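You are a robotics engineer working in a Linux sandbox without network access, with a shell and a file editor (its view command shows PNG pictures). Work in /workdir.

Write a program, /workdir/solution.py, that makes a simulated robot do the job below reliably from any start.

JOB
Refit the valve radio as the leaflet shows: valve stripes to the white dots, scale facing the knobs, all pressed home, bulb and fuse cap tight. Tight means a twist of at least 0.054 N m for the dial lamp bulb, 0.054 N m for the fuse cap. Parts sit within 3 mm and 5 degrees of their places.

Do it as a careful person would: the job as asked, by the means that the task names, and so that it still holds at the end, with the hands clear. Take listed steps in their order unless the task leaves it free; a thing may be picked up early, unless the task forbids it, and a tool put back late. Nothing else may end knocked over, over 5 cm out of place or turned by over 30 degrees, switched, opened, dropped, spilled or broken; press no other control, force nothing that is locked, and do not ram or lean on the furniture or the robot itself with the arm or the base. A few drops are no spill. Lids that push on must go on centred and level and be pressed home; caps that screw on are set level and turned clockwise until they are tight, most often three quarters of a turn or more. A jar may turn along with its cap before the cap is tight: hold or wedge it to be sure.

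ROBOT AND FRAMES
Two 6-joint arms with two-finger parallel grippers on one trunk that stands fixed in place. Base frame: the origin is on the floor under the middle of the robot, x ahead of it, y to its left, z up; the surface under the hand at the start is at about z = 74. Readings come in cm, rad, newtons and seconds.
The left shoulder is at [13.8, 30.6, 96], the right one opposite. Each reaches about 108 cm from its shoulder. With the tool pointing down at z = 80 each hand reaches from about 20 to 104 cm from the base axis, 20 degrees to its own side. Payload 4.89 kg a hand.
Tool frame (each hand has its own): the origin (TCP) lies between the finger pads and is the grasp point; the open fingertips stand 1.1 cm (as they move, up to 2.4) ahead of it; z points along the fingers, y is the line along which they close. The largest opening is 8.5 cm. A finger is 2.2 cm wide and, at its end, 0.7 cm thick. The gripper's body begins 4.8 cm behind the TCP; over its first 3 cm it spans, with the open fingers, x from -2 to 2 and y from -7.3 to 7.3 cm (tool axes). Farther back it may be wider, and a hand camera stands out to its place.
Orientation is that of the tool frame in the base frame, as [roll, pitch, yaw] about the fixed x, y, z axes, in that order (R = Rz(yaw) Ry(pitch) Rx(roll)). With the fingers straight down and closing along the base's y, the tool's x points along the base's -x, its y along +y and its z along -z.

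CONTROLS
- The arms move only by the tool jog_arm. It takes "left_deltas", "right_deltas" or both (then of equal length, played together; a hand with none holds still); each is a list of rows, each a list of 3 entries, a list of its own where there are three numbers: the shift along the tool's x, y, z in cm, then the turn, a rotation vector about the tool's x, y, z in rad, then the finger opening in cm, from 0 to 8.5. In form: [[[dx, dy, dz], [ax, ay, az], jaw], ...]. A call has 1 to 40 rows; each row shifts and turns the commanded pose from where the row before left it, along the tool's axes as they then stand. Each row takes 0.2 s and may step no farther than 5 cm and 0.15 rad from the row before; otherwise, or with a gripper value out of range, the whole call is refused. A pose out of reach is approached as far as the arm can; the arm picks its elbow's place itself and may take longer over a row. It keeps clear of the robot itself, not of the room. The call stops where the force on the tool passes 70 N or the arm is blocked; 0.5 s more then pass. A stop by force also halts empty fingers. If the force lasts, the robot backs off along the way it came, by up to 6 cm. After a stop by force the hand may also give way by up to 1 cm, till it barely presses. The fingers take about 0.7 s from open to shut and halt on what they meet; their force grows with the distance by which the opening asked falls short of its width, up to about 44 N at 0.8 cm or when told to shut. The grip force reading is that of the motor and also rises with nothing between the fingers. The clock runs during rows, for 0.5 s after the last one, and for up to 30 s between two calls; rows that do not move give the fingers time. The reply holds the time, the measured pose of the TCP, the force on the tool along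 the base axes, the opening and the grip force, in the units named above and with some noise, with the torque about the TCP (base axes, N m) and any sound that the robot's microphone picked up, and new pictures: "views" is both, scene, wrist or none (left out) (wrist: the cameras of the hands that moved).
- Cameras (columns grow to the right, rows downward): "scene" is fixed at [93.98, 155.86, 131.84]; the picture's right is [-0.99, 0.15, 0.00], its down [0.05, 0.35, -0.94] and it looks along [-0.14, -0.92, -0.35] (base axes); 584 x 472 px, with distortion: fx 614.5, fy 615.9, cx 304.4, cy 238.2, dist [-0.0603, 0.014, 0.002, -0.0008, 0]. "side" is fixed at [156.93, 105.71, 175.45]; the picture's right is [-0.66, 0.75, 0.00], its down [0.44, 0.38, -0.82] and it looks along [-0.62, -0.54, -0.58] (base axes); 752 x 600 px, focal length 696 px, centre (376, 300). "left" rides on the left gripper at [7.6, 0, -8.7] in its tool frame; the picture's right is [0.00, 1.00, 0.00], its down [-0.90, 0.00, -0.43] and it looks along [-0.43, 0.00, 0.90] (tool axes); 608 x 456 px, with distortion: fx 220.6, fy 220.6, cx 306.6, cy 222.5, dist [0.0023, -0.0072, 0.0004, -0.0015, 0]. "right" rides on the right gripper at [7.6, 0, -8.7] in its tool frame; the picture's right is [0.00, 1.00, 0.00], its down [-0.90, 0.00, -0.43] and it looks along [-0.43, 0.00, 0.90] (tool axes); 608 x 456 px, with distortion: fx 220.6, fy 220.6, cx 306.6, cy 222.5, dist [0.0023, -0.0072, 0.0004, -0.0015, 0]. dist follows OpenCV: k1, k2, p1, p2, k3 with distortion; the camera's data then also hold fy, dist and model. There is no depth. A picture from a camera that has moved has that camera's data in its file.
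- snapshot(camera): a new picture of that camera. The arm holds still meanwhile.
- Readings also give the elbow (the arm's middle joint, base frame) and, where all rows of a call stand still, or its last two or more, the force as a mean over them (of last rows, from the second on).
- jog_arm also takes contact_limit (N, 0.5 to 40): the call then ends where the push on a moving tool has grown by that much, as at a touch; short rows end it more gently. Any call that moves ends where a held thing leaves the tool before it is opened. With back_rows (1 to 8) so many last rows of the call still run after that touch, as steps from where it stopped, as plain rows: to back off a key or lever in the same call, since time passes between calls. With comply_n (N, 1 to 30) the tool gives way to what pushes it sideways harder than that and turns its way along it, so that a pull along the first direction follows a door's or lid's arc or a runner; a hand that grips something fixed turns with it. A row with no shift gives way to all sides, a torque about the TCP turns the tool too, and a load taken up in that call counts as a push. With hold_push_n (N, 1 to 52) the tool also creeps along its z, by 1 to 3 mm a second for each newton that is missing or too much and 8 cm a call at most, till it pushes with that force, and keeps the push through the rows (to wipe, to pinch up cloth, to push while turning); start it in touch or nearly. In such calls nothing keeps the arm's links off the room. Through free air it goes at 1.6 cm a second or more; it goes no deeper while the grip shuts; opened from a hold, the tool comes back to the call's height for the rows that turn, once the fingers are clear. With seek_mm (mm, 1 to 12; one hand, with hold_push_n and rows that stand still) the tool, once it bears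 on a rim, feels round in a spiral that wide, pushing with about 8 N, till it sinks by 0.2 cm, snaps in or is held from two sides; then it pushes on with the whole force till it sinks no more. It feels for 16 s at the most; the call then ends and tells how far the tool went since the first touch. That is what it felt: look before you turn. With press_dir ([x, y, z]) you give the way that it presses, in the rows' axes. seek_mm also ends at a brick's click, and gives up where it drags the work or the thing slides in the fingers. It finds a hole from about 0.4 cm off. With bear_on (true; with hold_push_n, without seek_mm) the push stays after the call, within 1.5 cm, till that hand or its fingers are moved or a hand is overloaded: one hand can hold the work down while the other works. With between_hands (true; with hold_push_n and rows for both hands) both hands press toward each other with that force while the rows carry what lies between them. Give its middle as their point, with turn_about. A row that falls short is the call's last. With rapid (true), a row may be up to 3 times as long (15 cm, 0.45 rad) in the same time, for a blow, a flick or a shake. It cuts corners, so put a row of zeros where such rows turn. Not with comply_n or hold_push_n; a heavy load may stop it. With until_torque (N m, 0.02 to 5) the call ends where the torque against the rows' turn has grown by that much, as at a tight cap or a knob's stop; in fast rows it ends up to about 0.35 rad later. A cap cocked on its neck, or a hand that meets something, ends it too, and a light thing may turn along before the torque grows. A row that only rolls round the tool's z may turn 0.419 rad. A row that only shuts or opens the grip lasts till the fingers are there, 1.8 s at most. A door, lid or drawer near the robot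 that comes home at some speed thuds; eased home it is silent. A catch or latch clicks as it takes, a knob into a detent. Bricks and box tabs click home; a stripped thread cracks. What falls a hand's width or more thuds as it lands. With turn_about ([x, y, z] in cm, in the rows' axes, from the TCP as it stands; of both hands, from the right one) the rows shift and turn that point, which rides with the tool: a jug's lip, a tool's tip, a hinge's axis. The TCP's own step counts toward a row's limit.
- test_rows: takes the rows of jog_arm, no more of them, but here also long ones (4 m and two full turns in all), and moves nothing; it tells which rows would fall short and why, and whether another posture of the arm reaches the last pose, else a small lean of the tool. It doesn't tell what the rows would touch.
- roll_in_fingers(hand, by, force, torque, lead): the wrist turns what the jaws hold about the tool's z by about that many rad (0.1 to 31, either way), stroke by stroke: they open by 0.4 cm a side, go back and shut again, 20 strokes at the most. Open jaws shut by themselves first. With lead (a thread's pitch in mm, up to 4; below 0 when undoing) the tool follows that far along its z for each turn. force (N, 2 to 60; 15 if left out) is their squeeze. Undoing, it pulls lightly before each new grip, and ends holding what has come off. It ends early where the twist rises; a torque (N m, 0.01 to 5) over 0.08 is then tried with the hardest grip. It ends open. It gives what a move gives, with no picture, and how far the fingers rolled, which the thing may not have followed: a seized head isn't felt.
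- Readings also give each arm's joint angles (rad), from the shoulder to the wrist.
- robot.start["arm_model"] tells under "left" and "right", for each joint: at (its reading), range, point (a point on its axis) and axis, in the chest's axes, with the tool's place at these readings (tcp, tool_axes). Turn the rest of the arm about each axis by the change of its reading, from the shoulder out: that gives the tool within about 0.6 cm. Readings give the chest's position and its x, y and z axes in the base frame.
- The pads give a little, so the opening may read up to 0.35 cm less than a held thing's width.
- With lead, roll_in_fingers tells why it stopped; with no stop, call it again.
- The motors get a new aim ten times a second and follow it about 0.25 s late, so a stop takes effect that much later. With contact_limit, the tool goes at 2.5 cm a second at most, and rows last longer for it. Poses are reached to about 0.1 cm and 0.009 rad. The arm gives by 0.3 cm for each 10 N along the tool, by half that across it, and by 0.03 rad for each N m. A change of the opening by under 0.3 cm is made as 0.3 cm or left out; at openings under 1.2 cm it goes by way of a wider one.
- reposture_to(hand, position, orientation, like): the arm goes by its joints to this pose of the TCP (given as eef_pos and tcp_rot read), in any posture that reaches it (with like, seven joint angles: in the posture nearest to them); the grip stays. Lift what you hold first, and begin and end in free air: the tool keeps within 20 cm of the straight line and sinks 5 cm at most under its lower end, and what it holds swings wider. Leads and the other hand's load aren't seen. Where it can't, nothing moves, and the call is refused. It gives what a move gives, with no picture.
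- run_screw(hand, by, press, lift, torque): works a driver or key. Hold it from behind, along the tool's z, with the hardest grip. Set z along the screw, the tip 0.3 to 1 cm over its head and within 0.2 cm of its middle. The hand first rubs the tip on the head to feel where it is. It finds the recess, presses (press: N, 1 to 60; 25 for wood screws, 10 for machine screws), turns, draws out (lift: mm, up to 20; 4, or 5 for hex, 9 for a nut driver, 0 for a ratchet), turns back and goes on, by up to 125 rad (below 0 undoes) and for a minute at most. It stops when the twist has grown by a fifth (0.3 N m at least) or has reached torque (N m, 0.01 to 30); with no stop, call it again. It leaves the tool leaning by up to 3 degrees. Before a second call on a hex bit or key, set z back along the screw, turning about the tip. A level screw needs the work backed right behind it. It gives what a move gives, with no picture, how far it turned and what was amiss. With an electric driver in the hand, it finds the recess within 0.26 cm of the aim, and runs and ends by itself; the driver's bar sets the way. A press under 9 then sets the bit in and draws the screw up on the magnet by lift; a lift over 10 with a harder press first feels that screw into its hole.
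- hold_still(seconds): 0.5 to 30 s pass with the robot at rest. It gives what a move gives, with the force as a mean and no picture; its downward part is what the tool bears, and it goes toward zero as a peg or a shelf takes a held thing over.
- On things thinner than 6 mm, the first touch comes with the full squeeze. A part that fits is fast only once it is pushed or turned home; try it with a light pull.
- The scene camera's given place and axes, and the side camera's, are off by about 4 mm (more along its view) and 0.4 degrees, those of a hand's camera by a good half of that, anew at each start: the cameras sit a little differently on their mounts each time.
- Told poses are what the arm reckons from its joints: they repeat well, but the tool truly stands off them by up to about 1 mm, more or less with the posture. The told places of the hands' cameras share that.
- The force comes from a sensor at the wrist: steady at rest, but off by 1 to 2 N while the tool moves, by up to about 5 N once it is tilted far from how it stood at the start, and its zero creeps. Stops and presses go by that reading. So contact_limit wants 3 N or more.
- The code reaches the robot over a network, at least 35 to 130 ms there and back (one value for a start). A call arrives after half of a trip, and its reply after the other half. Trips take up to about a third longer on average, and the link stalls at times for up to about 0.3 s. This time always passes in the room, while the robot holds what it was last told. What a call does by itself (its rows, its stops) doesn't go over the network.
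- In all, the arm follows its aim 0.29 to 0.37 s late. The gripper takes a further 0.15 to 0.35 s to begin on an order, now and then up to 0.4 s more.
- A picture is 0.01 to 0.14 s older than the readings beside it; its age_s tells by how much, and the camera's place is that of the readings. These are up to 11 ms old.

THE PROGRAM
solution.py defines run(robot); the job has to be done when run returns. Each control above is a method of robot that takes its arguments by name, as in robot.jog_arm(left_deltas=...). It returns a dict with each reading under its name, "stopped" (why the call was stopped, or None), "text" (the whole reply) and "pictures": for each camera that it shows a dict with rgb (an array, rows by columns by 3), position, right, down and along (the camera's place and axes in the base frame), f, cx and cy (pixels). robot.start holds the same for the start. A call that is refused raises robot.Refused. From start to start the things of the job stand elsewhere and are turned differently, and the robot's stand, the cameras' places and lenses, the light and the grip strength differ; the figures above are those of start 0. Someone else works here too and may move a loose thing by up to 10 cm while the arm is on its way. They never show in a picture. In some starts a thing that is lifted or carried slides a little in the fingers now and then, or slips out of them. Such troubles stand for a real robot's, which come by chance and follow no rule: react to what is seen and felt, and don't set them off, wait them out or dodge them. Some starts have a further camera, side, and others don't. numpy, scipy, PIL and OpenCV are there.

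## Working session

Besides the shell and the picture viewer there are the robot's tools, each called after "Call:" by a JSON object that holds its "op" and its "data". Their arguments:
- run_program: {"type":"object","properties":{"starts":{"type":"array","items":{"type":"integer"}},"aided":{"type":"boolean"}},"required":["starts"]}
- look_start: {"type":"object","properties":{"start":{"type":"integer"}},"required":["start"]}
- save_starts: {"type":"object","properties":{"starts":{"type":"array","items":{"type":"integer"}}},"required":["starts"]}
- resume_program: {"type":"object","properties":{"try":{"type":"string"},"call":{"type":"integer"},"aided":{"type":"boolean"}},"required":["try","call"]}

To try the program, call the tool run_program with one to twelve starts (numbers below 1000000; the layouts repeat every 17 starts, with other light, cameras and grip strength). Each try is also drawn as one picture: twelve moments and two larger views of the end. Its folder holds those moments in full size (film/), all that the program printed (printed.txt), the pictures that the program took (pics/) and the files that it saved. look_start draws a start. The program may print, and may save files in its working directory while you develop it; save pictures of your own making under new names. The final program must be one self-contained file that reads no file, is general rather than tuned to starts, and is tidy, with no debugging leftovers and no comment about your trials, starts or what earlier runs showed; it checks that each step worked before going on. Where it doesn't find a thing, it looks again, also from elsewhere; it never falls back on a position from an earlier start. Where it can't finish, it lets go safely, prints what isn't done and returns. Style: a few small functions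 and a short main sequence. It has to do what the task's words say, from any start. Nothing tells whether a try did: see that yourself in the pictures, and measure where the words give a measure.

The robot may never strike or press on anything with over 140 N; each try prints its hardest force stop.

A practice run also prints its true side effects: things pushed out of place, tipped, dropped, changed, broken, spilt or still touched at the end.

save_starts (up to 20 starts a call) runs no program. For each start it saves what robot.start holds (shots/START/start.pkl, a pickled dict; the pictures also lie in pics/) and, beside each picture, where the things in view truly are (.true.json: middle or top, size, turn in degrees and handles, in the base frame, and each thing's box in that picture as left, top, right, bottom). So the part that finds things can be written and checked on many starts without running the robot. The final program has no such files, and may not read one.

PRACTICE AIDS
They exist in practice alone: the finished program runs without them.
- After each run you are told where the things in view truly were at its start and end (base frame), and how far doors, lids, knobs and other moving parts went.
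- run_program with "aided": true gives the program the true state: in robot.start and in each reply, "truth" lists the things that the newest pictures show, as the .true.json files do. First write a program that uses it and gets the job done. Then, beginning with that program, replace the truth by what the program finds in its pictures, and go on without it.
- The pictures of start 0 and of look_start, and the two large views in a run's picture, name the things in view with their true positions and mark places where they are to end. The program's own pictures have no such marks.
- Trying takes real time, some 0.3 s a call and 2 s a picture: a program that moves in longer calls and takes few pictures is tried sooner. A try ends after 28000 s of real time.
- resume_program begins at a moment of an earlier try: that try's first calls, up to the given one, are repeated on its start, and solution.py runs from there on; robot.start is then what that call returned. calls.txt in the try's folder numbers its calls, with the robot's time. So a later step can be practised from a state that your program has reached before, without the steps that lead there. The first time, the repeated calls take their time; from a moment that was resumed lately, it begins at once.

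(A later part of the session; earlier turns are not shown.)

```bash
cd /workdir && wc -l src/*.py && cat src/70_handling.py
```

```text
   79 src/10_geometry.py
   56 src/20_kinematics.py
   59 src/25_hand.py
  133 src/30_pictures.py
  144 src/35_models.py
  131 src/40_fitting.py
  152 src/45_finding.py
  113 src/50_solids.py
  124 src/55_planning.py
  167 src/60_bench.py
  166 src/65_looking.py
  302 src/70_handling.py
   77 src/80_main.py
 1703 total
# ---------------------------------------------------------------- deciding where a part goes next

def seat_move(bench, part, options):
    """The best of the grasps with which the part can go straight into its seat."""
    if part.kind.symmetry and not part.roll_known:
        return None
    if len(part.kind.bands) > 1:
        options = [replace(grasp, cost=grasp.cost + (1 + grasp.hold[1, 0]) / 2) for grasp in options if grasp.hold[2, 2] < -0.9]
    return next(pairings(bench.solids(part), bench.hand.side, [grasp for grasp in options if grasp.firm], bench.seats(part)), None)


def staging_move(bench, part, options, goals, onward, away, limit):
    """The best move to one of the goals; its cost, which must be below the limit, includes that of the onward moves from there."""
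    side, solids, best, tried = bench.hand.side, bench.solids(part), None, []
    goals = [T for T in goals if bench.has_room(part, T, -0.8) and (away is None or np.linalg.norm(T[:3, 3] - away) > 12)]
    costs = np.array([1 + 0.2 * max(0, np.linalg.norm((T[:3, 3] - shoulder(side))[:2]) - 82) for T in goals])
    for move in pairings(solids, side, options, goals, costs):
        if move.cost > limit or len(tried) > (5 if best else 14):
            break
        if not any(move.goal is T for T in tried):
            tried.append(move.goal)
            here = part.T, part.roll_known
            part.T, part.roll_known = move.goal, True
            further = grasps(solids, side, part)
            for step in onward:
                after = step(bench, part, further)
                if after and move.cost + after.cost < limit:
                    best, limit = replace(move, cost=move.cost + after.cost), move.cost + after.cost - 0.3
                if after:
                    break
            part.T, part.roll_known = here
    return best


def hole_move(bench, part, options, away=None, limit=20.0):
    """The same for standing the part in a hole of the rack."""
    holes = [T @ turn(Z * roll) for T in bench.stands(part) for roll in compass(4 if part.name == "coil can" else 12)]
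    if part.name == "capacitor" and not part.roll_known:
        options = [grasp for grasp in options if shows_pins(grasp)] or options
    return staging_move(bench, part, options, holes if part.kind.pins else [], [seat_move], away, limit)


def shows_pins(grasp):
    eye = apply(grasp.hold, CAMERA[:3, 3])
    return np.hypot(eye[0], eye[1]) > 1.6 * eye[2]


def rest_move(bench, part, options, T, away=None, limit=20.0):
    """The same for laying the part, now at T, down elsewhere, turned about the upright only."""
    tilt = pose(rotation=T[:3, :3]) @ shift(z=-part.kind.height / 2)
    resting = shift(z=-min(apply(tilt, piece)[:, 2].min() for piece in part.kind.pieces)) @ tilt
    goals = [flat(*spot, yaw) @ resting for spot in bench.free_spots(part) for yaw in compass(12)]
    return staging_move(bench, part, options, goals, [seat_move, hole_move], away, limit)


def next_move(bench, part, options, T, away=None):
    """The first move on the cheapest way to the part's seat, and whether it ends there."""
    best = direct = seat_move(bench, part, options) if away is None else None
    best = hole_move(bench, part, options, away, best.cost - 1 if best else 20.0) or best
    if not (is_upright(T) and part.kind.pins):
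        best = rest_move(bench, part, options, T, away, best.cost - 1.5 if best else 20.0) or best
    return best, best is direct


# ---------------------------------------------------------------- picking and placing

def pick(bench, part, grasp, views):
    hand = bench.hand
    hand.jaw = grasp.width + 2 * grasp.slack
    travel(bench, backed_off(part.T @ grasp.hold, HOVER))
    view = hand.look()
    bench.track(view)
    T = refit(views + [view], part.kind, part.T, bench.solids(part))[0]
    if gap(T, part.T)[0] > 0.6 or is_missing(view, part.kind, T, bench.solids(part)):
        raise Trouble("it is no longer where it was")
    tool = T @ grasp.hold
    hand.line(backed_off(tool, HOVER - 1), rest=1)
    hand.settle(backed_off(tool, HOVER - 1))
    if not hand.play(between(hand.tool, backed_off(tool, 1.5), 0.5) + between(backed_off(tool, 1.5), tool, 0.25), contact_limit=6):
        raise Trouble("the fingers met something on their way down")
    hand.settle(tool)
    hand.grip(grasp.width - 1.2)
    if abs(hand.opening - grasp.width) > 0.4:
        hand.grip(grasp.width + 2 * grasp.slack)
        raise Trouble("the fingers did not close on it")
    bench.load, bench.grasp, part.T = part, replace(grasp, width=hand.opening), None
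    bench.gripped = hand.look()
    hand.play(between(hand.tool, shift(z=1.6) @ tool, 0.5) + between(shift(z=1.6) @ tool, shift(z=HOVER) @ tool, 2.0))
    check_load(bench)


def check_load(bench):
    if bench.hand.opening < bench.grasp.width - 0.35:
        raise Trouble("it slipped out of the fingers")


def held_pose(view, kind, grasp):
    """The pose of the held part that the picture bears out."""
    start = view.tool @ inverse(grasp.hold)
    pivot = aimed(apply(view.tool, Z * (fingertip(grasp.width) - 1)), start[:3, 2], view.tool[:3, 1])
    place = lambda n, view=None: pivot @ shift(*n[:3]) @ turn((n[3], n[4], 0)) @ inverse(pivot) @ start
    return place(fit_edges([view], kind.pieces, place, (0.01, 0.03, 0.03, 0.01, 0.005), (4, 2.5, 2, 2))[0])


def measure_load(bench):
    """Corrects the hold, and the near fixtures, by a picture."""
    hand, part, grasp = bench.hand, bench.load, bench.grasp
    view, kind = hand.look(), part.kind
    check_load(bench)
    if part.name != "scale":
        T = held_pose(view, kind, grasp)
        if kind.symmetry and not kind.square:
            roll = pin_roll([view], kind, T) if shows_pins(grasp) else stripe_roll([view], T) if kind.symmetry == 1 else None
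            if roll is not None:
                T, part.roll_known = T @ turn(Z * roll), True
        grasp.hold = inverse(T) @ view.tool
    bench.track(view)


def let_go(bench):
    hand, part, grasp = bench.hand, bench.load, bench.grasp
    part.T, bench.load = hand.tool @ inverse(grasp.hold), None
    hand.grip(grasp.width + 0.8)
    hand.play(between(hand.tool, backed_off(hand.tool, 1.5), 0.75) + between(backed_off(hand.tool, 1.5), backed_off(hand.tool, HOVER), 2.5))


def ease_down(hand, home, depth, touch, push):
    """Lowers the tool toward the height home, giving way sideways, till the force is touch or, once it is well in, push.

    Gives the height over home at which it ends, and the way from the TCP to where it then bears."""
    hand.rest()
    force0, torque0, snaps = hand.force, hand.torque, hand.snaps
    for _ in range(60):
        force, height = hand.force - force0, hand.tool[2, 3] - home
        limit = np.interp(depth - height, (0.05, 0.15, 0.45), (touch, max(touch, min(push, 18)), push))
        room = height if height < depth - 0.45 else height - depth
        if force[2] > limit or height < -0.7 or hand.snaps > snaps and force[2] > 10:
            break
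        sideways = (0.012 * force * (abs(force) > 0.8)).clip(-0.1, 0.1)[:2]
        if force[2] < 1.5 and room > 0.6:
            hand.line(shift(*sideways, 0.3 - room) @ hand.tool, 0.2, rest=1, contact_limit=4)
        else:
            hand.line(shift(*sideways, -np.clip(0.025 * (limit + 1 - force[2]), 0.1, 0.25)) @ hand.tool, rest=1)
    lever = 100 * np.cross(Z, hand.torque - torque0) / max(force[2], 1)
    hand.line(shift(z=0.022 * max(0, force[2] - 2)) @ hand.tool)
    return height, lever


def probes(kind):
    """Offsets (x, y, roll) to try in turn where a part does not find its place at once."""
    ring = lambda radius, count: [(*radius * heading(angle + radius)[:2], 0) for angle in compass(count)]
    twists = lambda angle: [(0, 0, angle), (0, 0, -angle)] * (kind.symmetry > 0 and not kind.square)
    return twists(0.15) + ring(0.2, 6) + twists(0.33) + ring(0.38, 8)


def set_in(bench, goal, depth, free, touch, push):
    """Feels the held part into the place at goal. Where it lands on a rim, it tries away from a caught end, or round about."""
    hand, offset, around = bench.hand, np.zeros(3), probes(bench.load.kind)
    for _ in range(len(around) + 1):
        tool = nudged(goal, offset) @ bench.grasp.hold
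        hand.line(shift(z=free) @ tool, 1.5, rest=1)
        hand.settle(shift(z=free) @ tool)
        height, lever = ease_down(hand, tool[2, 3], depth, touch, push)
        check_load(bench)
        if -0.5 < height < (depth - 0.45 if push > touch else 0.35):
            return
        hand.line(shift(z=free - height) @ hand.tool, 0.5)
        if height < depth - 0.45 or not around:
            break
        end = lever @ goal[:3, 0] if bench.load.kind.half[0] > 5 else 0
        offset = offset - 0.14 * np.sign(end) * goal[:3, 0] if abs(end) > 5 else np.array(around.pop(0))
    raise Trouble("it did not go in")


def from_above(bench, part, height, opening, rolls=(0,), tilts=(0,)):
    """A roomy tool pose that has the fingertips at this height of the seated part."""
    side, solids = bench.hand.side, bench.solids(*[other for other in bench.parts if other.place == part.place])
    for tilt in tilts:
        tools = np.array([bench.seats(part)[0] @ flat(0, 0, height, yaw) @ turn(X * (np.pi + tilt)) @ shift(z=-fingertip(opening))
                          for yaw in compass(24)])
        room = np.min([approach_clearance(solids, side, tools @ turn(Z * roll), gripper_balls(opening)) for roll in rolls], 0)
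        if room.max() > 0:
            wrist = backward(side, np.r_[tools, [bench.hand.tool]])[0][:, 5]
            return tools[np.argmax(np.where(room > 0, room.clip(None, 1.0), -9) - 0.05 * abs(wrist[:-1] - wrist[-1]))]
    raise Trouble("the hand has no room over it")


def press_home(bench, part):
    """Presses on the part's top with shut fingers."""
    hand, tool = bench.hand, from_above(bench, part, part.kind.height, 0.0, tilts=(0, 0.15, 0.3))
    hand.grip(0.0)
    travel(bench, shift(z=2.5) @ tool)
    hand.line(shift(z=1.0) @ tool, 0.5, rest=1, contact_limit=6)
    snaps = hand.snaps
    height, _ = ease_down(hand, tool[2, 3], 1.5, 15, 38)
    hand.line(shift(z=3) @ tool, 1.0)
    if hand.snaps == snaps and not -0.4 < height < 0.22:
        raise Trouble("it does not sit home")


def deliver(bench, move, to_seat, away=None):
    """Takes the held part to the move's goal, or to a better one if it turns out to sit otherwise in the fingers."""
    part, hand, solids = bench.load, bench.hand, bench.solids()
    for _ in range(3):
        frame = "deck" if to_seat else "rack"
        in_hole = is_upright(move.goal) and part.kind.pins
        depth, free, touch = (part.depth, part.free, part.touch) if to_seat else (PIN, PIN + 0.4, 3) if in_hole else (1, 0.6, 2.2)
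        push = touch if not (to_seat and part.pressed) else 27 if move.hold[2, 2] < -0.8 else 18
        local = inverse(bench.frames[frame]) @ move.goal
        travel(bench, shift(z=free + 1.2) @ move.goal @ bench.grasp.hold)
        measure_load(bench)
        goal = bench.frames[frame] @ local
        if not part.kind.square and not (to_seat and part.kind.symmetry):
            goal = goal @ turn(Z * yaw_of(move.hold @ inverse(bench.grasp.hold)))
        tool = goal @ bench.grasp.hold
        better = not to_seat and away is None and part.name == "capacitor" and seat_move(bench, part, [bench.grasp])
        room = approach_clearance(solids, hand.side, tool[None], gripper_balls(move.width + 0.6))[0]
        if not better and gap(tool, hand.tool)[1] < 0.3 and room > -0.1:
            snaps = hand.snaps
            set_in(bench, goal, depth, free, touch, push)
            let_go(bench)
            if to_seat and part.pressed and hand.snaps == snaps:
                press_home(bench, part)
            return to_seat
        move, to_seat = next_move(bench, part, [bench.grasp], goal, away)
        if move is None:
            break
    raise Trouble("there is no place to which this hold can take it")


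# ---------------------------------------------------------------- freeing a part that can't be grasped

def drag_tools(bench, part, start, stroke):
    """A pose in which the shut fingertips bear on the lying part's top, and which stays clear over the stroke."""
    kind, side = part.kind, bench.hand.side
    point = apply(start, Z * (kind.height / 2 + (0.6 if len(kind.bands) < 2 else -0.6) * bool(kind.pins)))
    point[2] = 2 * point[2] - bench.floor(point)
    if not kind.square and abs(unit(stroke) @ start[:3, 2]) < 0.5:
        point -= unit(stroke) * min(0.5, np.linalg.norm(stroke) / 4)
    choices = list(itertools.product(np.radians((0, 15, 30, 40, 50)), compass(24), (0, np.pi)))
    tools = np.array([shift(*point) @ turn(Z * yaw) @ turn(Y * -tilt) @ turn(X * np.pi) @ shift(1.1 * (tilt > 0), 0, -fingertip(0)) @ turn(Z * camera)
                      for tilt, yaw, camera in choices])
    room = np.min([approach_clearance(bench.solids(part), side, shift(*stroke * k - 0.15 * Z) @ tools, gripper_balls(0)) for k in (0, 0.5, 1)], 0)
    costs = np.array([tilt for tilt, _, _ in choices]) + 0.3 * abs(tools[:, :3, 1] @ start[:3, 2]) + (0.5 - room).clip(0)
    costs += strain(backward(side, tools)[0]) / 3
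    return tools[np.where(room > 0, costs, np.inf).argmin()] if (room > 0).any() else None


def drag_plan(bench, part):
    """The first stroke of the shortest drag, along or across the part, after which it can be grasped."""
    along = unit(part.T[:3, 2] * (1, 1, 0))
    across, solids = np.cross(Z, along), bench.solids(part)
    steps = itertools.product((0, 0.8, -0.8, 1.5, -1.5, 2.5, -2.5, 4, -4), (0, *(s * d for d in (1.5, 3, 5, 7, 10, 13, 17, 22) for s in (1, -1))))
    plans = [legs for a, b in sorted(steps, key=lambda step: 2.5 * abs(step[0]) + abs(step[1]))[1:]
             for legs in ([[a * across, b * along], [b * along, a * across]] if a and b else [[a * across + b * along]])]
    gearing = lambda leg: 1 if part.kind.square or abs(leg @ along) > 0.1 else 2
    for legs in plans:
        stops = [shift(*offset) @ part.T for offset in np.cumsum([0 * Z] + legs, 0)]
        way = [T for A, B in zip(stops, stops[1:]) for T in between(A, B, 1.5)]
        if bench.on_table(middle_of(part.kind, stops[-1])) and all(bench.has_room(part, T, 0.3) for T in way):
            if any(grasp.slack > 0.3 for grasp in grasps(solids, bench.hand.side, replace(part, T=stops[-1]))):
                strokes = [leg * gearing(leg) * min(1, 1.6 / np.linalg.norm(leg)) ** (gearing(leg) - 1) for leg in legs]
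                tools = [drag_tools(bench, part, T, stroke) for T, stroke in zip(stops, strokes)]
                if all(tool is not None for tool in tools):
                    return tools[0], strokes[0], strokes[0] / gearing(legs[0])
    return None


def drag(bench, part, tool, stroke, result):
    hand = bench.hand
    hand.jaw = 0.0
    travel(bench, shift(z=3) @ tool)
    hand.line(shift(z=0.6) @ tool, 1.0, rest=1)
    if hand.line(shift(z=-0.5) @ tool, 0.1, contact_limit=3):
        raise Trouble("the fingertips did not find it")
    end = shift(*stroke) @ hand.tool
    hand.play([hand.tool] * 3 + between(hand.tool, end, max(0.2, np.linalg.norm(stroke) / 30)) + [end] * 2,
              hold_push_n=4, press_dir=(-hand.tool[2, :3]).tolist())
    part.T, part.roll_known = shift(*result) @ part.T, False
    hand.play(between(hand.tool, shift(z=0.6) @ hand.tool, 0.2) + [shift(z=3) @ hand.tool])


def advance(bench, part, away=None):
    """Handles the part once: drags it free, clears a neighbour away or carries it on. Tells whether it is in its seat."""
    views = inspect(bench, part)
    options = grasps(bench.solids(part), bench.hand.side, part)
    move, to_seat = next_move(bench, part, options, part.T, away)
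    if move:
        pick(bench, part, move, views)
        return deliver(bench, move, to_seat, away)
    plan = None if is_upright(part.T) or len(options) > 30 else drag_plan(bench, part)
    if plan:
        drag(bench, part, *plan)
        return False
    others = [other for other in bench.parts if other is not part and other.T is not None and not other.fitted]
    nearest = min(others, key=lambda other: distances([body(other.kind, other.T)], part.middle[None], 20)[0], default=None)
    if away is not None or nearest is None or np.linalg.norm(nearest.middle - part.middle) > 14:
        raise Trouble("the fingers can't get at it")
    advance(bench, nearest, part.middle)
    return False
```

```bash
cd /workdir && cat src/80_main.py src/65_looking.py
```

```text
# ---------------------------------------------------------------- screwing and the main sequence

def screw_tight(bench, part):
    """Screws in the part that rests on its holder, and ends with a measured twist."""
    hand, kind = bench.hand, part.kind
    width = kind.widths[0]
    tool = from_above(bench, part, kind.grip[1] - 0.9, width + 0.8, np.linspace(-0.1, 1.7, 10))
    hand.jaw = width + 1.4
    travel(bench, shift(z=HOVER) @ tool)
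    view = hand.look()
    if likeness([view], kind, bench.seats(part)[0]) < 0.15:
        raise Trouble("it does not stand on its holder")
    hand.line(tool, 1.0, rest=1, contact_limit=6)
    hand.settle(tool)
    for _ in range(4):
        hand.read(hand.robot.roll_in_fingers(hand=hand.name, by=8, force=20, torque=0.07, lead=2))
        if hand.stopped:
            break
    hand.rest()
    zero = hand.torque[2]
    hand.grip(width - 0.3)
    for _ in range(40):
        hand.play([hand.tool @ turn(Z * 0.03)] * 2)
        if hand.torque[2] - zero > 0.085:
            break
    tight = hand.torque[2] - zero > 0.085 and tool[2, 3] - hand.tool[2, 3] > 0.3
    hand.grip(width + 1.0)
    hand.line(shift(z=HOVER) @ hand.tool, 2.0)
    if not tight:
        raise Trouble("it did not get tight")


def recover(bench):
    """Gets the hand empty and clear after a step went wrong."""
    hand, part = bench.hand, bench.load
    if part and hand.opening > bench.grasp.width - 0.35:
        T = hand.tool @ inverse(bench.grasp.hold)
        move = hole_move(bench, part, [bench.grasp]) or rest_move(bench, part, [bench.grasp], T)
        if move:
            deliver(bench, move, False, away=np.zeros(3))
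            return
    bench.load = None
    hand.line(backed_off(hand.tool, max(0.0, 86 - hand.tool[2, 3])), 1.5)
    if part:
        part.T = lying(part.kind, *hand.tool[:2, 3], TABLE_Z + min(part.kind.half), 0)


def fit(bench, part):
    for _ in range(14):
        try:
            if advance(bench, part):
                if part.name in ("bulb", "fuse cap"):
                    screw_tight(bench, part)
                part.fitted = True
                return
        except Trouble as trouble:
            print(f"{part.name}: {trouble}; trying again")
            try:
                recover(bench)
            except Trouble as trouble:
                print(f"{part.name}: {trouble}")
    raise Trouble(f"the {part.name} could not be fitted")


def run(robot):
    bench = None
    try:
        bench = overview([Hand(robot, "left"), Hand(robot, "right")])
        calibrate(bench)
        survey(bench)
        for part in bench.parts:
            fit(bench, part)
    except Trouble as trouble:
        print(f"Stopped: {trouble}.")
    if bench:
        bench.hand.line(shift(z=max(0.0, 100 - bench.hand.tool[2, 3])) @ bench.hand.tool)
        print("Not fitted:", ", ".join(part.name for part in bench.parts if not part.fitted) or "nothing")
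# ---------------------------------------------------------------- getting about and looking

def swing(side, A, B, step=4.5):
    """Poses from A (left out) to B with all joints turning evenly."""
    start, end = backward(side, np.array([A, B]))[0]
    along = lambda count: list(forward(side, np.linspace(start, end, count + 1))[0])
    rough = along(12)
    distance, angle = np.max([gap(P, Q) for P, Q in zip(rough, rough[1:])], 0)
    return along(int(12.5 * max(distance / step, angle * 32 / step)) + 1)[1:-1] + [B]


def raised(side, T, height):
    """T lifted to at least this height, and drawn toward the shoulder as far as the arm's reach demands."""
    inward = unit((shoulder(side) - T[:3, 3]) * (1, 1, 0))
    poses = np.array([shift(*max(0, height - T[2, 3]) * (Z + slope * inward)) @ T for slope in (0, 0.15, 0.3, 0.5, 0.8, 1.2, 2.0)])
    return poses[backward(side, poses)[1].argmax()]


def travel(bench, goal):
    """Moves the hand to the goal by the lowest way that keeps it and its load clear."""
    hand, solids = bench.hand, bench.solids()
    balls = gripper_balls(hand.opening if bench.load else max(hand.jaw, hand.opening))
    if bench.load:
        balls = np.r_[balls, part_balls(bench.load.kind, inverse(bench.grasp.hold))]
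    near = bench.load or gap(hand.tool, goal)[0] < 3
    for height in (0, 86, 90, 94, 98, 103, 110, 118) if near else (TALL + 2, 91, 94, 98, 103, 110, 118):
        A, B = raised(hand.side, hand.tool, height), raised(hand.side, goal, height)
        legs = lambda step: [between(hand.tool, A, step), swing(hand.side, A, B, step), between(B, goal, step)]
        path = np.array([hand.tool] + sum(legs(1.5), []))
        room = np.minimum(clearance(solids, path, balls), 2 * arm_clearance(solids, hand.side, path) + 1)
        run = 0.2 * np.r_[0, np.cumsum(np.linalg.norm(np.diff(path[:, :2, 3], axis=0), axis=1))]
        if (room >= np.minimum(1.2, np.minimum(room[0] + run, room[-1] + run[-1] - run) - 0.15)).all():
            if not hand.play([T for leg in legs(4.5) for T in leg + leg[-1:] * (len(leg) > 1)]):
                raise Trouble(f"the arm was stopped on its way ({hand.stopped})")
            return
    raise Trouble("there is no clear way for the arm")


def look_at(bench, point, offset):
    """Takes a picture of the point from about point + offset."""
    hand, eye = bench.hand, point + offset
    outward = unit((eye - shoulder(hand.side)) * (1, 1, 0))
    choices = list(itertools.product((0, 2, 4, 7, 11, 16, 22), (0, 2, 5, 9), np.radians((0, 20, 35, 50)), compass(12)))
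    tools = np.array([shift(*eye - back * outward + up * Z) @ turn(np.cross(outward, Z) * tilt) @ turn(Z * yaw) @ turn(X * np.pi)
                      for back, up, tilt, yaw in choices]) @ shift(*-CAMERA[:3, 3])
    x, y, z = (inverse(tools @ CAMERA) @ np.r_[point, 1])[:, :3].T
    joints = backward(hand.side, np.r_[tools, [hand.tool]])[0]
    costs = (np.array([back + 0.7 * up for back, up, _, _ in choices]) + 5 * np.hypot(x / z, y / z + 0.25)
             + 1.2 * abs(joints[:-1] - joints[-1]).max(1))
    usable = (abs(x) < 0.6 * z) & (y > -0.6 * z) & (y < 0.05 * z) & (arm_clearance(bench.solids(), hand.side, tools) > 0.5)
    usable[usable] = clearance(bench.solids() + [slab(shift(z=TALL - 1.5), 400, 400)], tools[usable], gripper_balls(8.5)) > 1.5
    if not usable.any():
        raise Trouble("the camera can't get there")
    hand.jaw = 8.5
    travel(bench, tools[np.flatnonzero(usable)[costs[usable].argmin()]])
    return hand.look()


def look_down(hand, x, y, facing=X):
    """Takes a picture from so high up that nothing on the bench is in the way."""
    goal = aimed((x, y, 116), -Z, -facing)
    hand.line(shift(z=max(0, 116 - hand.tool[2, 3])) @ hand.tool)
    hand.play(swing(hand.side, hand.tool, goal) + [goal])
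    return hand.look()


def overview(hands):
    """Finds the fixtures, and gives the bench with the arm that is nearer to the rack. The other arm is put aside."""
    bench, views = Bench(hands[0]), []
    for spots in (((48, 32), (78, 36)), ((60, 60), (70, 15))):
        views += [look_down(hand, x, y * hand.side) for hand in sorted(hands, key=lambda hand: abs(hand.tool[1, 3])) for x, y in spots]
        if bench.find_fixtures(Chart(views, (70, 0), 85, 0.5), ("deck", "rack", "tray")):
            break
    else:
        raise Trouble("the radio and its trays are not all in sight")
    bench.hand, idle = sorted(hands, key=lambda hand: np.linalg.norm(bench.frames["rack"][:3, 3] - shoulder(hand.side)))
    idle.play(swing(idle.side, idle.tool, aimed((28, 48 * idle.side, 115), -Z, -X)))
    views, middle = [view for view in views if view.hand is bench.hand], bench.frames["deck"][:3, 3]
    for angles in ((0.9, -0.9), (1.8, -1.8)):
        views += [look_down(bench.hand, *middle[:2], heading(angle)) for angle in angles]
        bench.balance(views)
        if bench.find_fixtures(Chart(views, middle, 60, 0.5), ("leaflet",)):
            return bench
    raise Trouble("the leaflet is not in sight")


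def calibrate(bench):
    """Finds how the camera sits on the hand, from three differently turned looks at the deck."""
    hand, deck, views = bench.hand, bench.frames["deck"], []
    inward = unit((shoulder(hand.side) - deck[:3, 3]) * (1, 1, 0))
    for yaw in (-1.7, 0, 1.7):
        tools = np.array([aimed(deck[:3, 3] + inward * back + Z * (13 + back), -Z, apply(turn(Z * yaw), inward)) for back in range(0, 20, 2)])
        room = np.minimum(clearance(bench.solids(), tools, gripper_balls(8.5)) - 1.5, arm_clearance(bench.solids(), hand.side, tools))
        travel(bench, tools[np.argmax(room > 0.9)])
        views.append(hand.look())
    mount = lambda n: shift(*n[3:6]) @ turn(n[6:9])
    place = lambda n, view: view.told @ inverse(mount(n)) @ inverse(view.told) @ nudged(deck, n)
    n, share = fit_edges(views, DECK_MARKS, place, (1, 1, 0.3, 0.3, 0.3, 0.3, 0.005, 0.005, 0.005), (14, 10, 7, 4, 2.5, 2, 2))
    if share < 0.7:
        raise Trouble("the deck does not show clearly enough to measure the camera by it")
    hand.mount, bench.frames["deck"] = mount(n), nudged(deck, n)


def survey(bench):
    """Looks all round the fixtures, each time from other places, and finds the loose parts."""
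    spots = ([("tray", *spot) for spot in ((13, -8), (13, 14), (-12, 18), (-4, -4), (-22, -16))]
             + [("rack", x, y * way) for x, way in ((26, 1), (9, -1), (-9, 1)) for y in (-15, 0, 15)])
    offset = (30, 24, 35)[bench.surveys % 3] * Z + min(bench.surveys, 1) * 5 * heading(2.4 * bench.surveys)
    views = [look_at(bench, apply(bench.frames[name], (x, y + 2, 0)), offset) for name, x, y in spots]
    bench.balance(views)
    chart = Chart(views, bench.frames["deck"][:3, 3], 60, 1 / 3)
    if not bench.surveys:
        bench.find_fixtures(chart, ("rack", "tray", "spare"))
        bench.find_bystanders(chart)
    bench.surveys += 1
    loose = {part: part.T for part in bench.parts if not part.fitted and part is not bench.load}
    bench.find_parts(list(loose), chart, 0.25)
    for part, T in loose.items():
        if part.T is None and T is not None and bench.has_room(part, T):
            part.T = T
    feet = [apply(T, patch(0, 0, *FIXTURES[name][3:])) for name, T in bench.frames.items()]
    bench.rim = cv2.convexHull(np.float32(np.vstack(feet + [part.middle for part in bench.parts if part.T is not None])[:, :2]))


def find_stripe(bench, part, views):
    """Looks at a standing valve from the sides till its stripe shows."""
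    side = -part.T[:3, 1] if part.roll_known else unit((shoulder(bench.hand.side) - part.middle) * (1, 1, 0))
    for angle in (0, 1.9, -1.9, np.pi):
        views.append(look_at(bench, part.middle, Z * 15 + 12 * apply(turn(Z * angle), side)))
        part.T = refit(views, part.kind, part.T, bench.solids(part))[0]
        roll = stripe_roll(views[2:], part.T, bench.solids(part))
        part.T, part.roll_known = part.T @ turn(Z * (roll or 0)), roll is not None
        if part.roll_known:
            return


def inspect(bench, part):
    """Finds the part's pose, and those of its neighbours, from close by; gives the pictures."""
    for _ in range(4):
        if part.T is None:
            survey(bench)
            continue
        expected, middle = part.T, part.middle
        across = np.cross(Z, unit((middle - shoulder(bench.hand.side)) * (1, 1, 0)))
        views = [look_at(bench, middle, 20 * Z + side * across) for side in (-5.5, 5.5)]
        bench.track(views[1])
        bench.find_parts([part], Chart(views, middle, 16, 0.25), max(0.3, 0.42 - 0.04 * bench.doubts(part.name, expected)))
        if part.T is not None and np.linalg.norm(part.middle - middle) < 2.5:
            break
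        bench.mirages.append((part.name, expected))
    else:
        raise Trouble("it does not show clearly")
    for other in bench.parts:
        if other.T is not None and other is not part and not other.fitted and np.linalg.norm(other.middle - part.middle) < 11:
            T, rating = best_fit(views, other.kind, other.T, bench.solids(other))
            other.T = T if rating > 0.45 and not is_upright(T) else other.T
    if part.kind.square or not part.kind.symmetry:
        part.roll_known = True
    elif is_upright(part.T) and part.kind.symmetry == 1:
        find_stripe(bench, part, views)
    elif not is_upright(part.T):
        roll = pin_roll(views, part.kind, part.T) if part.kind.symmetry == 2 else None
        part.T, part.roll_known = part.T @ turn(Z * (roll or 0)), roll is not None
    return views
```

```bash
cd /workdir && cat src/10_geometry.py src/20_kinematics.py src/25_hand.py src/30_pictures.py
```

```text
"""Refits the valve radio in the order of its leaflet. Lengths are in cm, poses are 4 x 4 matrices."""
import functools
import itertools
from dataclasses import dataclass, replace

import cv2
import numpy as np
from scipy.optimize import least_squares, minimize
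from scipy.spatial.transform import Rotation

X, Y, Z = np.eye(3)
TABLE_Z, TRAY_Z, RACK_Z, DECK_Z = 74.0, 76.2, 76.4, 78.6
TALL = 85.8  # no loose part in the rack reaches higher


class Trouble(Exception):
    """A step did not work out; the text tells how."""


# ---------------------------------------------------------------- poses

def unit(v):
    return np.asarray(v, float) / np.linalg.norm(v, axis=-1, keepdims=True)


def pose(position=(0, 0, 0), rotation=np.eye(3)):
    T = np.eye(4)
    T[:3, :3], T[:3, 3] = rotation, position
    return T


def shift(x=0.0, y=0.0, z=0.0):
    return pose((x, y, z))


def turn(vector):
    return pose(rotation=Rotation.from_rotvec(vector).as_matrix())


def flat(x, y, z, yaw):
    return shift(x, y, z) @ turn(Z * yaw)


def aimed(position, z_axis, x_hint):
    """The pose with this z axis whose x axis is nearest to the hint."""
    z = unit(z_axis)
    y = unit(np.cross(z, x_hint))
    return pose(position, np.c_[np.cross(y, z), y, z])


def inverse(T):
    return np.linalg.inv(T)


def apply(T, points):
    return np.asarray(points, float) @ T[:3, :3].T + T[:3, 3]


def rotvec(T):
    return Rotation.from_matrix(T[:3, :3]).as_rotvec()


def gap(A, B):
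    """Distance and angle between two poses."""
    return np.linalg.norm(A[:3, 3] - B[:3, 3]), np.linalg.norm(rotvec(inverse(A) @ B))


def compass(count):
    return np.arange(count) * 2 * np.pi / count


def heading(angle):
    return np.array([np.cos(angle), np.sin(angle), 0.0])


def yaw_of(T):
    return np.arctan2(T[1, 0], T[0, 0])


# ---------------------------------------------------------------- arm kinematics

UPPER_ARM, FOREARM, SIDE_STEP, WRIST, HAND = 42.5, 39.2, 13.4, 10.0, 24.2
ROLL_LIMIT = 3.0


def shoulder(side):
    """side is +1 for the left arm and -1 for the right one."""
    return np.array([6.0, 42.0 * side, 96.0])


def dot(a, b):
    return (a * b).sum(-1)


def arm_plane(azimuth):
    zero = np.zeros_like(azimuth)
    return np.stack([np.cos(azimuth), np.sin(azimuth), zero], -1), np.stack([-np.sin(azimuth), np.cos(azimuth), zero], -1)


def forward(side, joints):
    """Tool poses for rows of six joint angles, and the points elbow, forearm end, first and second wrist."""
    pan, lift, bend, pitch, swing, roll = np.asarray(joints).T[:, :, None]
    out, across = arm_plane(-side * pan[:, 0])
    elbow = shoulder(side) + UPPER_ARM * (np.sin(lift) * out + np.cos(lift) * Z)
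    end = elbow + FOREARM * (np.sin(lift + bend) * out + np.cos(lift + bend) * Z)
    lean = pitch - lift - bend
    link = np.cos(lean) * out + np.sin(lean) * Z
    z = (np.sin(lean) * out - np.cos(lean) * Z) * np.sin(swing) - side * across * np.cos(swing)
    x = -link * np.cos(roll) + side * np.cross(z, link) * np.sin(roll)
    first = end - side * SIDE_STEP * across
    second = first + WRIST * link
    tools = np.tile(np.eye(4), (len(z), 1, 1))
    tools[:, :3] = np.stack([x, np.cross(z, x), z, second + HAND * z], -1)
    return tools, (elbow, end, first, second)


def backward(side, tools):
    """Joint angles (elbow up) for a stack of tool poses, and whether each pose is within reach."""
    x, z = tools[:, :3, 0], tools[:, :3, 2]
    wrist = tools[:, :3, 3] - HAND * z - shoulder(side)
    radius = np.maximum(np.hypot(wrist[:, 0], wrist[:, 1]), SIDE_STEP)
    azimuth = np.arctan2(wrist[:, 1], wrist[:, 0]) + side * np.arcsin(SIDE_STEP / radius)
    out, across = arm_plane(azimuth)
    swing = np.arccos(np.clip(-side * dot(z, across), -1, 1))
    lean = np.arctan2(dot(z, out), -z[:, 2])
    link = np.cos(lean)[:, None] * out + np.sin(lean)[:, None] * Z
    u, v = dot(wrist - WRIST * link, out), (wrist - WRIST * link)[:, 2]
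    cosine = (u * u + v * v - UPPER_ARM ** 2 - FOREARM ** 2) / (2 * UPPER_ARM * FOREARM)
    bend = np.arccos(np.clip(cosine, -1, 1))
    lift = np.arctan2(u, v) - np.arctan2(FOREARM * np.sin(bend), UPPER_ARM + FOREARM * np.cos(bend))
    roll = np.arctan2(side * dot(np.cross(link, x), z), -dot(link, x))
    joints = np.stack([-side * azimuth, lift, bend, lean + lift + bend, swing, roll], -1)
    return joints, (bend > 0.1) & (bend < 2.7) & (abs(roll) < ROLL_LIMIT) & (np.sin(swing) > 0.25) & (radius > 25)


# ---------------------------------------------------------------- moving one hand

def between(A, B, step=4.5, angle=0.14):
    """Poses on the straight way from A (left out) to B."""
    distance, turned = gap(A, B)
    count = int(max(1, np.ceil(distance / step), np.ceil(turned / angle)))
    rotation = rotvec(inverse(A) @ B)
    return [pose(A[:3, 3] + (B - A)[:3, 3] * k, (A @ turn(rotation * k))[:3, :3]) for k in np.arange(1, count + 1) / count]


class Hand:
    def __init__(self, robot, name):
        self.robot, self.name, self.side = robot, name, 1 if name == "left" else -1
        self.mount, self.grey = np.eye(4), np.float32([106, 101, 91])
        self.snaps = 0
        self.read(robot.start)
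        self.jaw = min(self.opening, 8.5)

    def read(self, reply):
        self.reply, self.stopped = reply, reply.get("stopped")
        self.snaps += "snap" in "".join(line for line in reply["text"].splitlines() if line.startswith("heard"))
        reading = lambda key: np.array(reply[f"{self.name}_{key}"], float)
        self.tool = pose(reading("eef_pos"), Rotation.from_euler("xyz", reading("tcp_rot")).as_matrix())
        self.opening, self.squeeze = float(reading("opening")), float(reading("grasp_force"))
        self.force, self.torque = reading("wrist_force"), reading("torque")

    def play(self, poses, **options):
        """Runs the tool through the poses; tells whether it got through without a stop."""
        steps = [inverse(A) @ B for A, B in zip([self.tool] + poses, poses)]
        rows = [[step[:3, 3].tolist(), rotvec(step).tolist(), float(self.jaw)] for step in steps]
        for first in range(0, len(rows), 40):
            self.read(self.robot.jog_arm(**{f"{self.name}_deltas": rows[first:first + 40]}, **options))
            if self.stopped:
                return False
        return True

    def line(self, goal, step=4.5, rest=0, **options):
        return self.play(between(self.tool, goal, step) + [goal] * rest, **options)

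    def settle(self, goal):
        """Takes out what is left of the way to the goal."""
        for _ in range(3):
            distance, angle = gap(self.tool, goal)
            if distance < 0.04 and angle < 0.003:
                break
            self.line(pose(0.75 * goal[:3, 3] + 0.25 * self.tool[:3, 3], goal[:3, :3]), rest=1)

    def grip(self, jaw):
        self.jaw = float(np.clip(jaw, 0, 8.5))
        self.play([self.tool])

    def rest(self, seconds=0.5):
        self.read(self.robot.hold_still(seconds=seconds))

    def look(self):
        picture = self.robot.snapshot(camera=self.name)["pictures"][self.name]
        return View(picture, self, self.tool, self.opening)


# ---------------------------------------------------------------- pictures

CAMERA = pose((7.6, 0, -8.7), [[0, -0.902, -0.431], [1, 0, 0], [0, -0.431, 0.902]])


def fingertip(opening):
    """How far the fingertips stand ahead of the TCP."""
    return np.sqrt(5.75 ** 2 - (opening / 2 - 0.57) ** 2) - 3.3


def corners(x, y, z):
    return np.array(list(itertools.product(x, y, z)), float)


def gripper_pieces(opening):
    """The gripper as convex pieces in the tool frame, slightly too large."""
    y, tip = opening / 2, fingertip(opening)
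    pad = np.r_[corners((-1.2, 1.2), (y - 0.1, y + 0.95), (tip - 3.9, tip + 0.1)), corners((-1.0, 1.0), (y + 1.6,), (tip - 0.8, tip - 3.9))]
    link = np.r_[corners((-1.5, 1.5), (y, y + 1.5), (tip - 3.3,)), corners((-1.5, 1.5), (y + 3.4,), (tip - 4.6,)),
                 corners((-2.1, 2.1), (y - 0.2,), (tip - 4.0,)), corners((-2.1, 2.1), (0.5, 7.2), (-7.5, -9.0))]
    palm = corners((-3.3, 3.3), (-3.5, 3.5), (-6.0, -9.0))
    return [pad, link, pad * [1, -1, 1], link * [1, -1, 1], palm]


class View:
    """A picture freed of distortion. The hand that took it lends its mount correction and white balance."""

    def __init__(self, picture, hand, tool, opening):
        self.hand, self.tool, self.opening = hand, tool, opening
        self.told = pose(picture["position"], np.c_[picture["right"], picture["down"], picture["along"]])
        self.focal = np.array([picture["f"], picture.get("fy", picture["f"])])
        self.centre = np.array([picture["cx"], picture["cy"]])
        K = np.array([[self.focal[0], 0, self.centre[0]], [0, self.focal[1], self.centre[1]], [0, 0, 1]])
        raw = np.asarray(picture["rgb"], np.float32)
        maps = cv2.initUndistortRectifyMap(K, np.asarray(picture.get("dist", np.zeros(5)), float), None, K,
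                                           raw.shape[1::-1], cv2.CV_32FC1)
        self.rgb = cv2.remap(raw, *maps, cv2.INTER_CUBIC, borderMode=cv2.BORDER_REPLICATE)
        self.rgb = cv2.GaussianBlur(self.rgb, (0, 0), 0.55).clip(0, 255)
        self.hidden = np.ones(raw.shape[:2], np.uint8)
        self.hidden[4:-4, 4:-4] = 0
        for piece in gripper_pieces(opening):
            fill(self.hidden, self.project(apply(tool, piece)), 1)

    @property
    def camera(self):
        return self.told @ self.hand.mount

    def project(self, points):
        camera = self.camera
        local = (points - camera[:3, 3]) @ camera[:3, :3]
        return local[..., :2] / np.maximum(local[..., 2:], 0.3) * self.focal + self.centre

    def on_level(self, pixels, z):
        """Where the rays of these pixels meet the level z."""
        camera = self.camera
        rays = np.c_[(np.asarray(pixels) - self.centre) / self.focal, np.ones(len(pixels))] @ camera[:3, :3].T
        return camera[:3, 3] + rays * ((z - camera[2, 3]) / np.minimum(rays[:, 2:], -1e-3))

    def shows(self, pixels):
        return sample(self.hidden, pixels, outside=1) == 0

    def tones(self, pixels):
        """Log brightness, redness and yellowness at these pixels, all zero for the bench's grey."""
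        logs = np.log((sample(self.rgb, pixels) / self.hand.grey + 0.12) / 1.12)
        return logs @ np.float32([[1 / 3, 1, 0.5], [1 / 3, -1, 0.5], [1 / 3, 0, -1]])


def fill(image, pixels, value):
    hull = cv2.convexHull(np.round(np.clip(pixels, -5000, 5000) * 16).astype(np.int32))
    cv2.fillConvexPoly(image, hull, value, shift=4)


def sample(image, pixels, outside=0):
    """The picture's values at any array of pixel positions."""
    rows = np.asarray(pixels, np.float32).reshape(-1, 2)
    padded = np.pad(rows, ((0, 256 - len(rows) % 256), (0, 0))).reshape(-1, 256, 2)
    values = cv2.remap(image, padded, None, cv2.INTER_LINEAR, borderValue=(outside,) * 4)
    return values.reshape(-1, *image.shape[2:])[:len(rows)].reshape(pixels.shape[:-1] + image.shape[2:])


def plane_points(frame, xs, ys):
    return frame[:3, 3] + xs[None, :, None] * frame[:3, 0] + ys[:, None, None] * frame[:3, 1]


def bench_grey(views, points):
    """The median of the nearly colourless among the colours at these points of the table."""
    pixels = np.concatenate([sample(view.rgb, view.project(points))[view.shows(view.project(points))] for view in views]) + 1
    grey = np.median(pixels, 0)
    for width in (0.25, 0.12, 0.06):
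        ratio = np.log(pixels / grey)
        grey = np.median(pixels[(np.ptp(ratio, axis=1) < width) & (abs(ratio[:, 1]) < 0.5)], 0)
    return grey


# For each material: the spreads of its redness and yellowness, and a line of its tones from shaded to lit.
COLOURS = {
    "table": ((0.016, 0.02), (-0.55, 0.0, 0.01), (0.15, 0.0, 0.0)),
    "paper": ((0.016, 0.02), (0.15, 0.012, 0.035), (0.6, 0.012, 0.035)),
    "wood": ((0.03, 0.04), (-0.6, 0.22, 0.42), (0.4, 0.18, 0.39)),
    "black": ((0.035, 0.045), (-1.7, 0.05, 0.08), (-0.6, 0.01, -0.02)),
    "dusk": ((0.045, 0.09), (-1.8, 0.22, 0.44), (-1.0, 0.18, 0.33)),
    "grey": ((0.016, 0.018), (-0.3, -0.023, -0.055), (0.25, -0.033, -0.072)),
    "silver": ((0.02, 0.025), (0.35, -0.016, -0.04), (0.7, -0.02, -0.065), (0.95, -0.055, -0.14)),
    "brass": ((0.02, 0.04), (-0.2, 0.07, 0.26), (0.6, 0.04, 0.15)),
    "ochre": ((0.025, 0.07), (-0.5, 0.17, 0.65), (0.3, 0.14, 0.58)),
    "brown": ((0.045, 0.06), (-1.05, 0.35, 0.58), (-0.8, 0.32, 0.34), (-0.15, 0.14, 0.08)),
    "red": ((0.1, 0.09), (-0.9, 0.97, 0.61), (-0.45, 0.98, 0.57), (0.0, 0.65, 0.33)),
    "gold": ((0.03, 0.11), (-0.9, 0.21, 0.98), (0.3, 0.17, 0.93)),
    "amber": ((0.035, 0.2), (-0.5, 0.31, 1.0), (0.35, 0.26, 0.85)),
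    "blue": ((0.06, 0.07), (-1.05, -0.04, -0.24), (-0.4, -0.38, -0.7), (0.2, -0.2, -0.45)),
    "green": ((0.08, 0.05), (-1.2, -0.32, 0.32), (-0.5, -0.5, 0.09), (0.3, -0.2, 0.0)),
}


def colour_odds(tones):
    """For each tone, the odds of the materials in COLOURS (last axis)."""
    likeness = []
    for spread, *line in COLOURS.values():
        scale, misses = np.float32([0.15, *spread]), []
        for start, end in zip(np.float32(line), np.float32(line[1:])):
            span, offset = (end - start) / scale, (tones - start) / scale
            miss = offset - np.clip(offset @ span / (span @ span), 0, 1)[..., None] * span
            misses.append(np.einsum("...i,...i", miss, miss))
        likeness.append((1 + np.min(misses, 0) / 6) ** -4)
    likeness = np.stack(likeness, -1)
    return likeness / (likeness.sum(-1, keepdims=True) + 0.01)


def odds_of(odds, materials):
    """The odds of any of the materials that the text names."""
    return sum(odds[..., list(COLOURS).index(name)].astype(np.float32) for name in materials.split())
```

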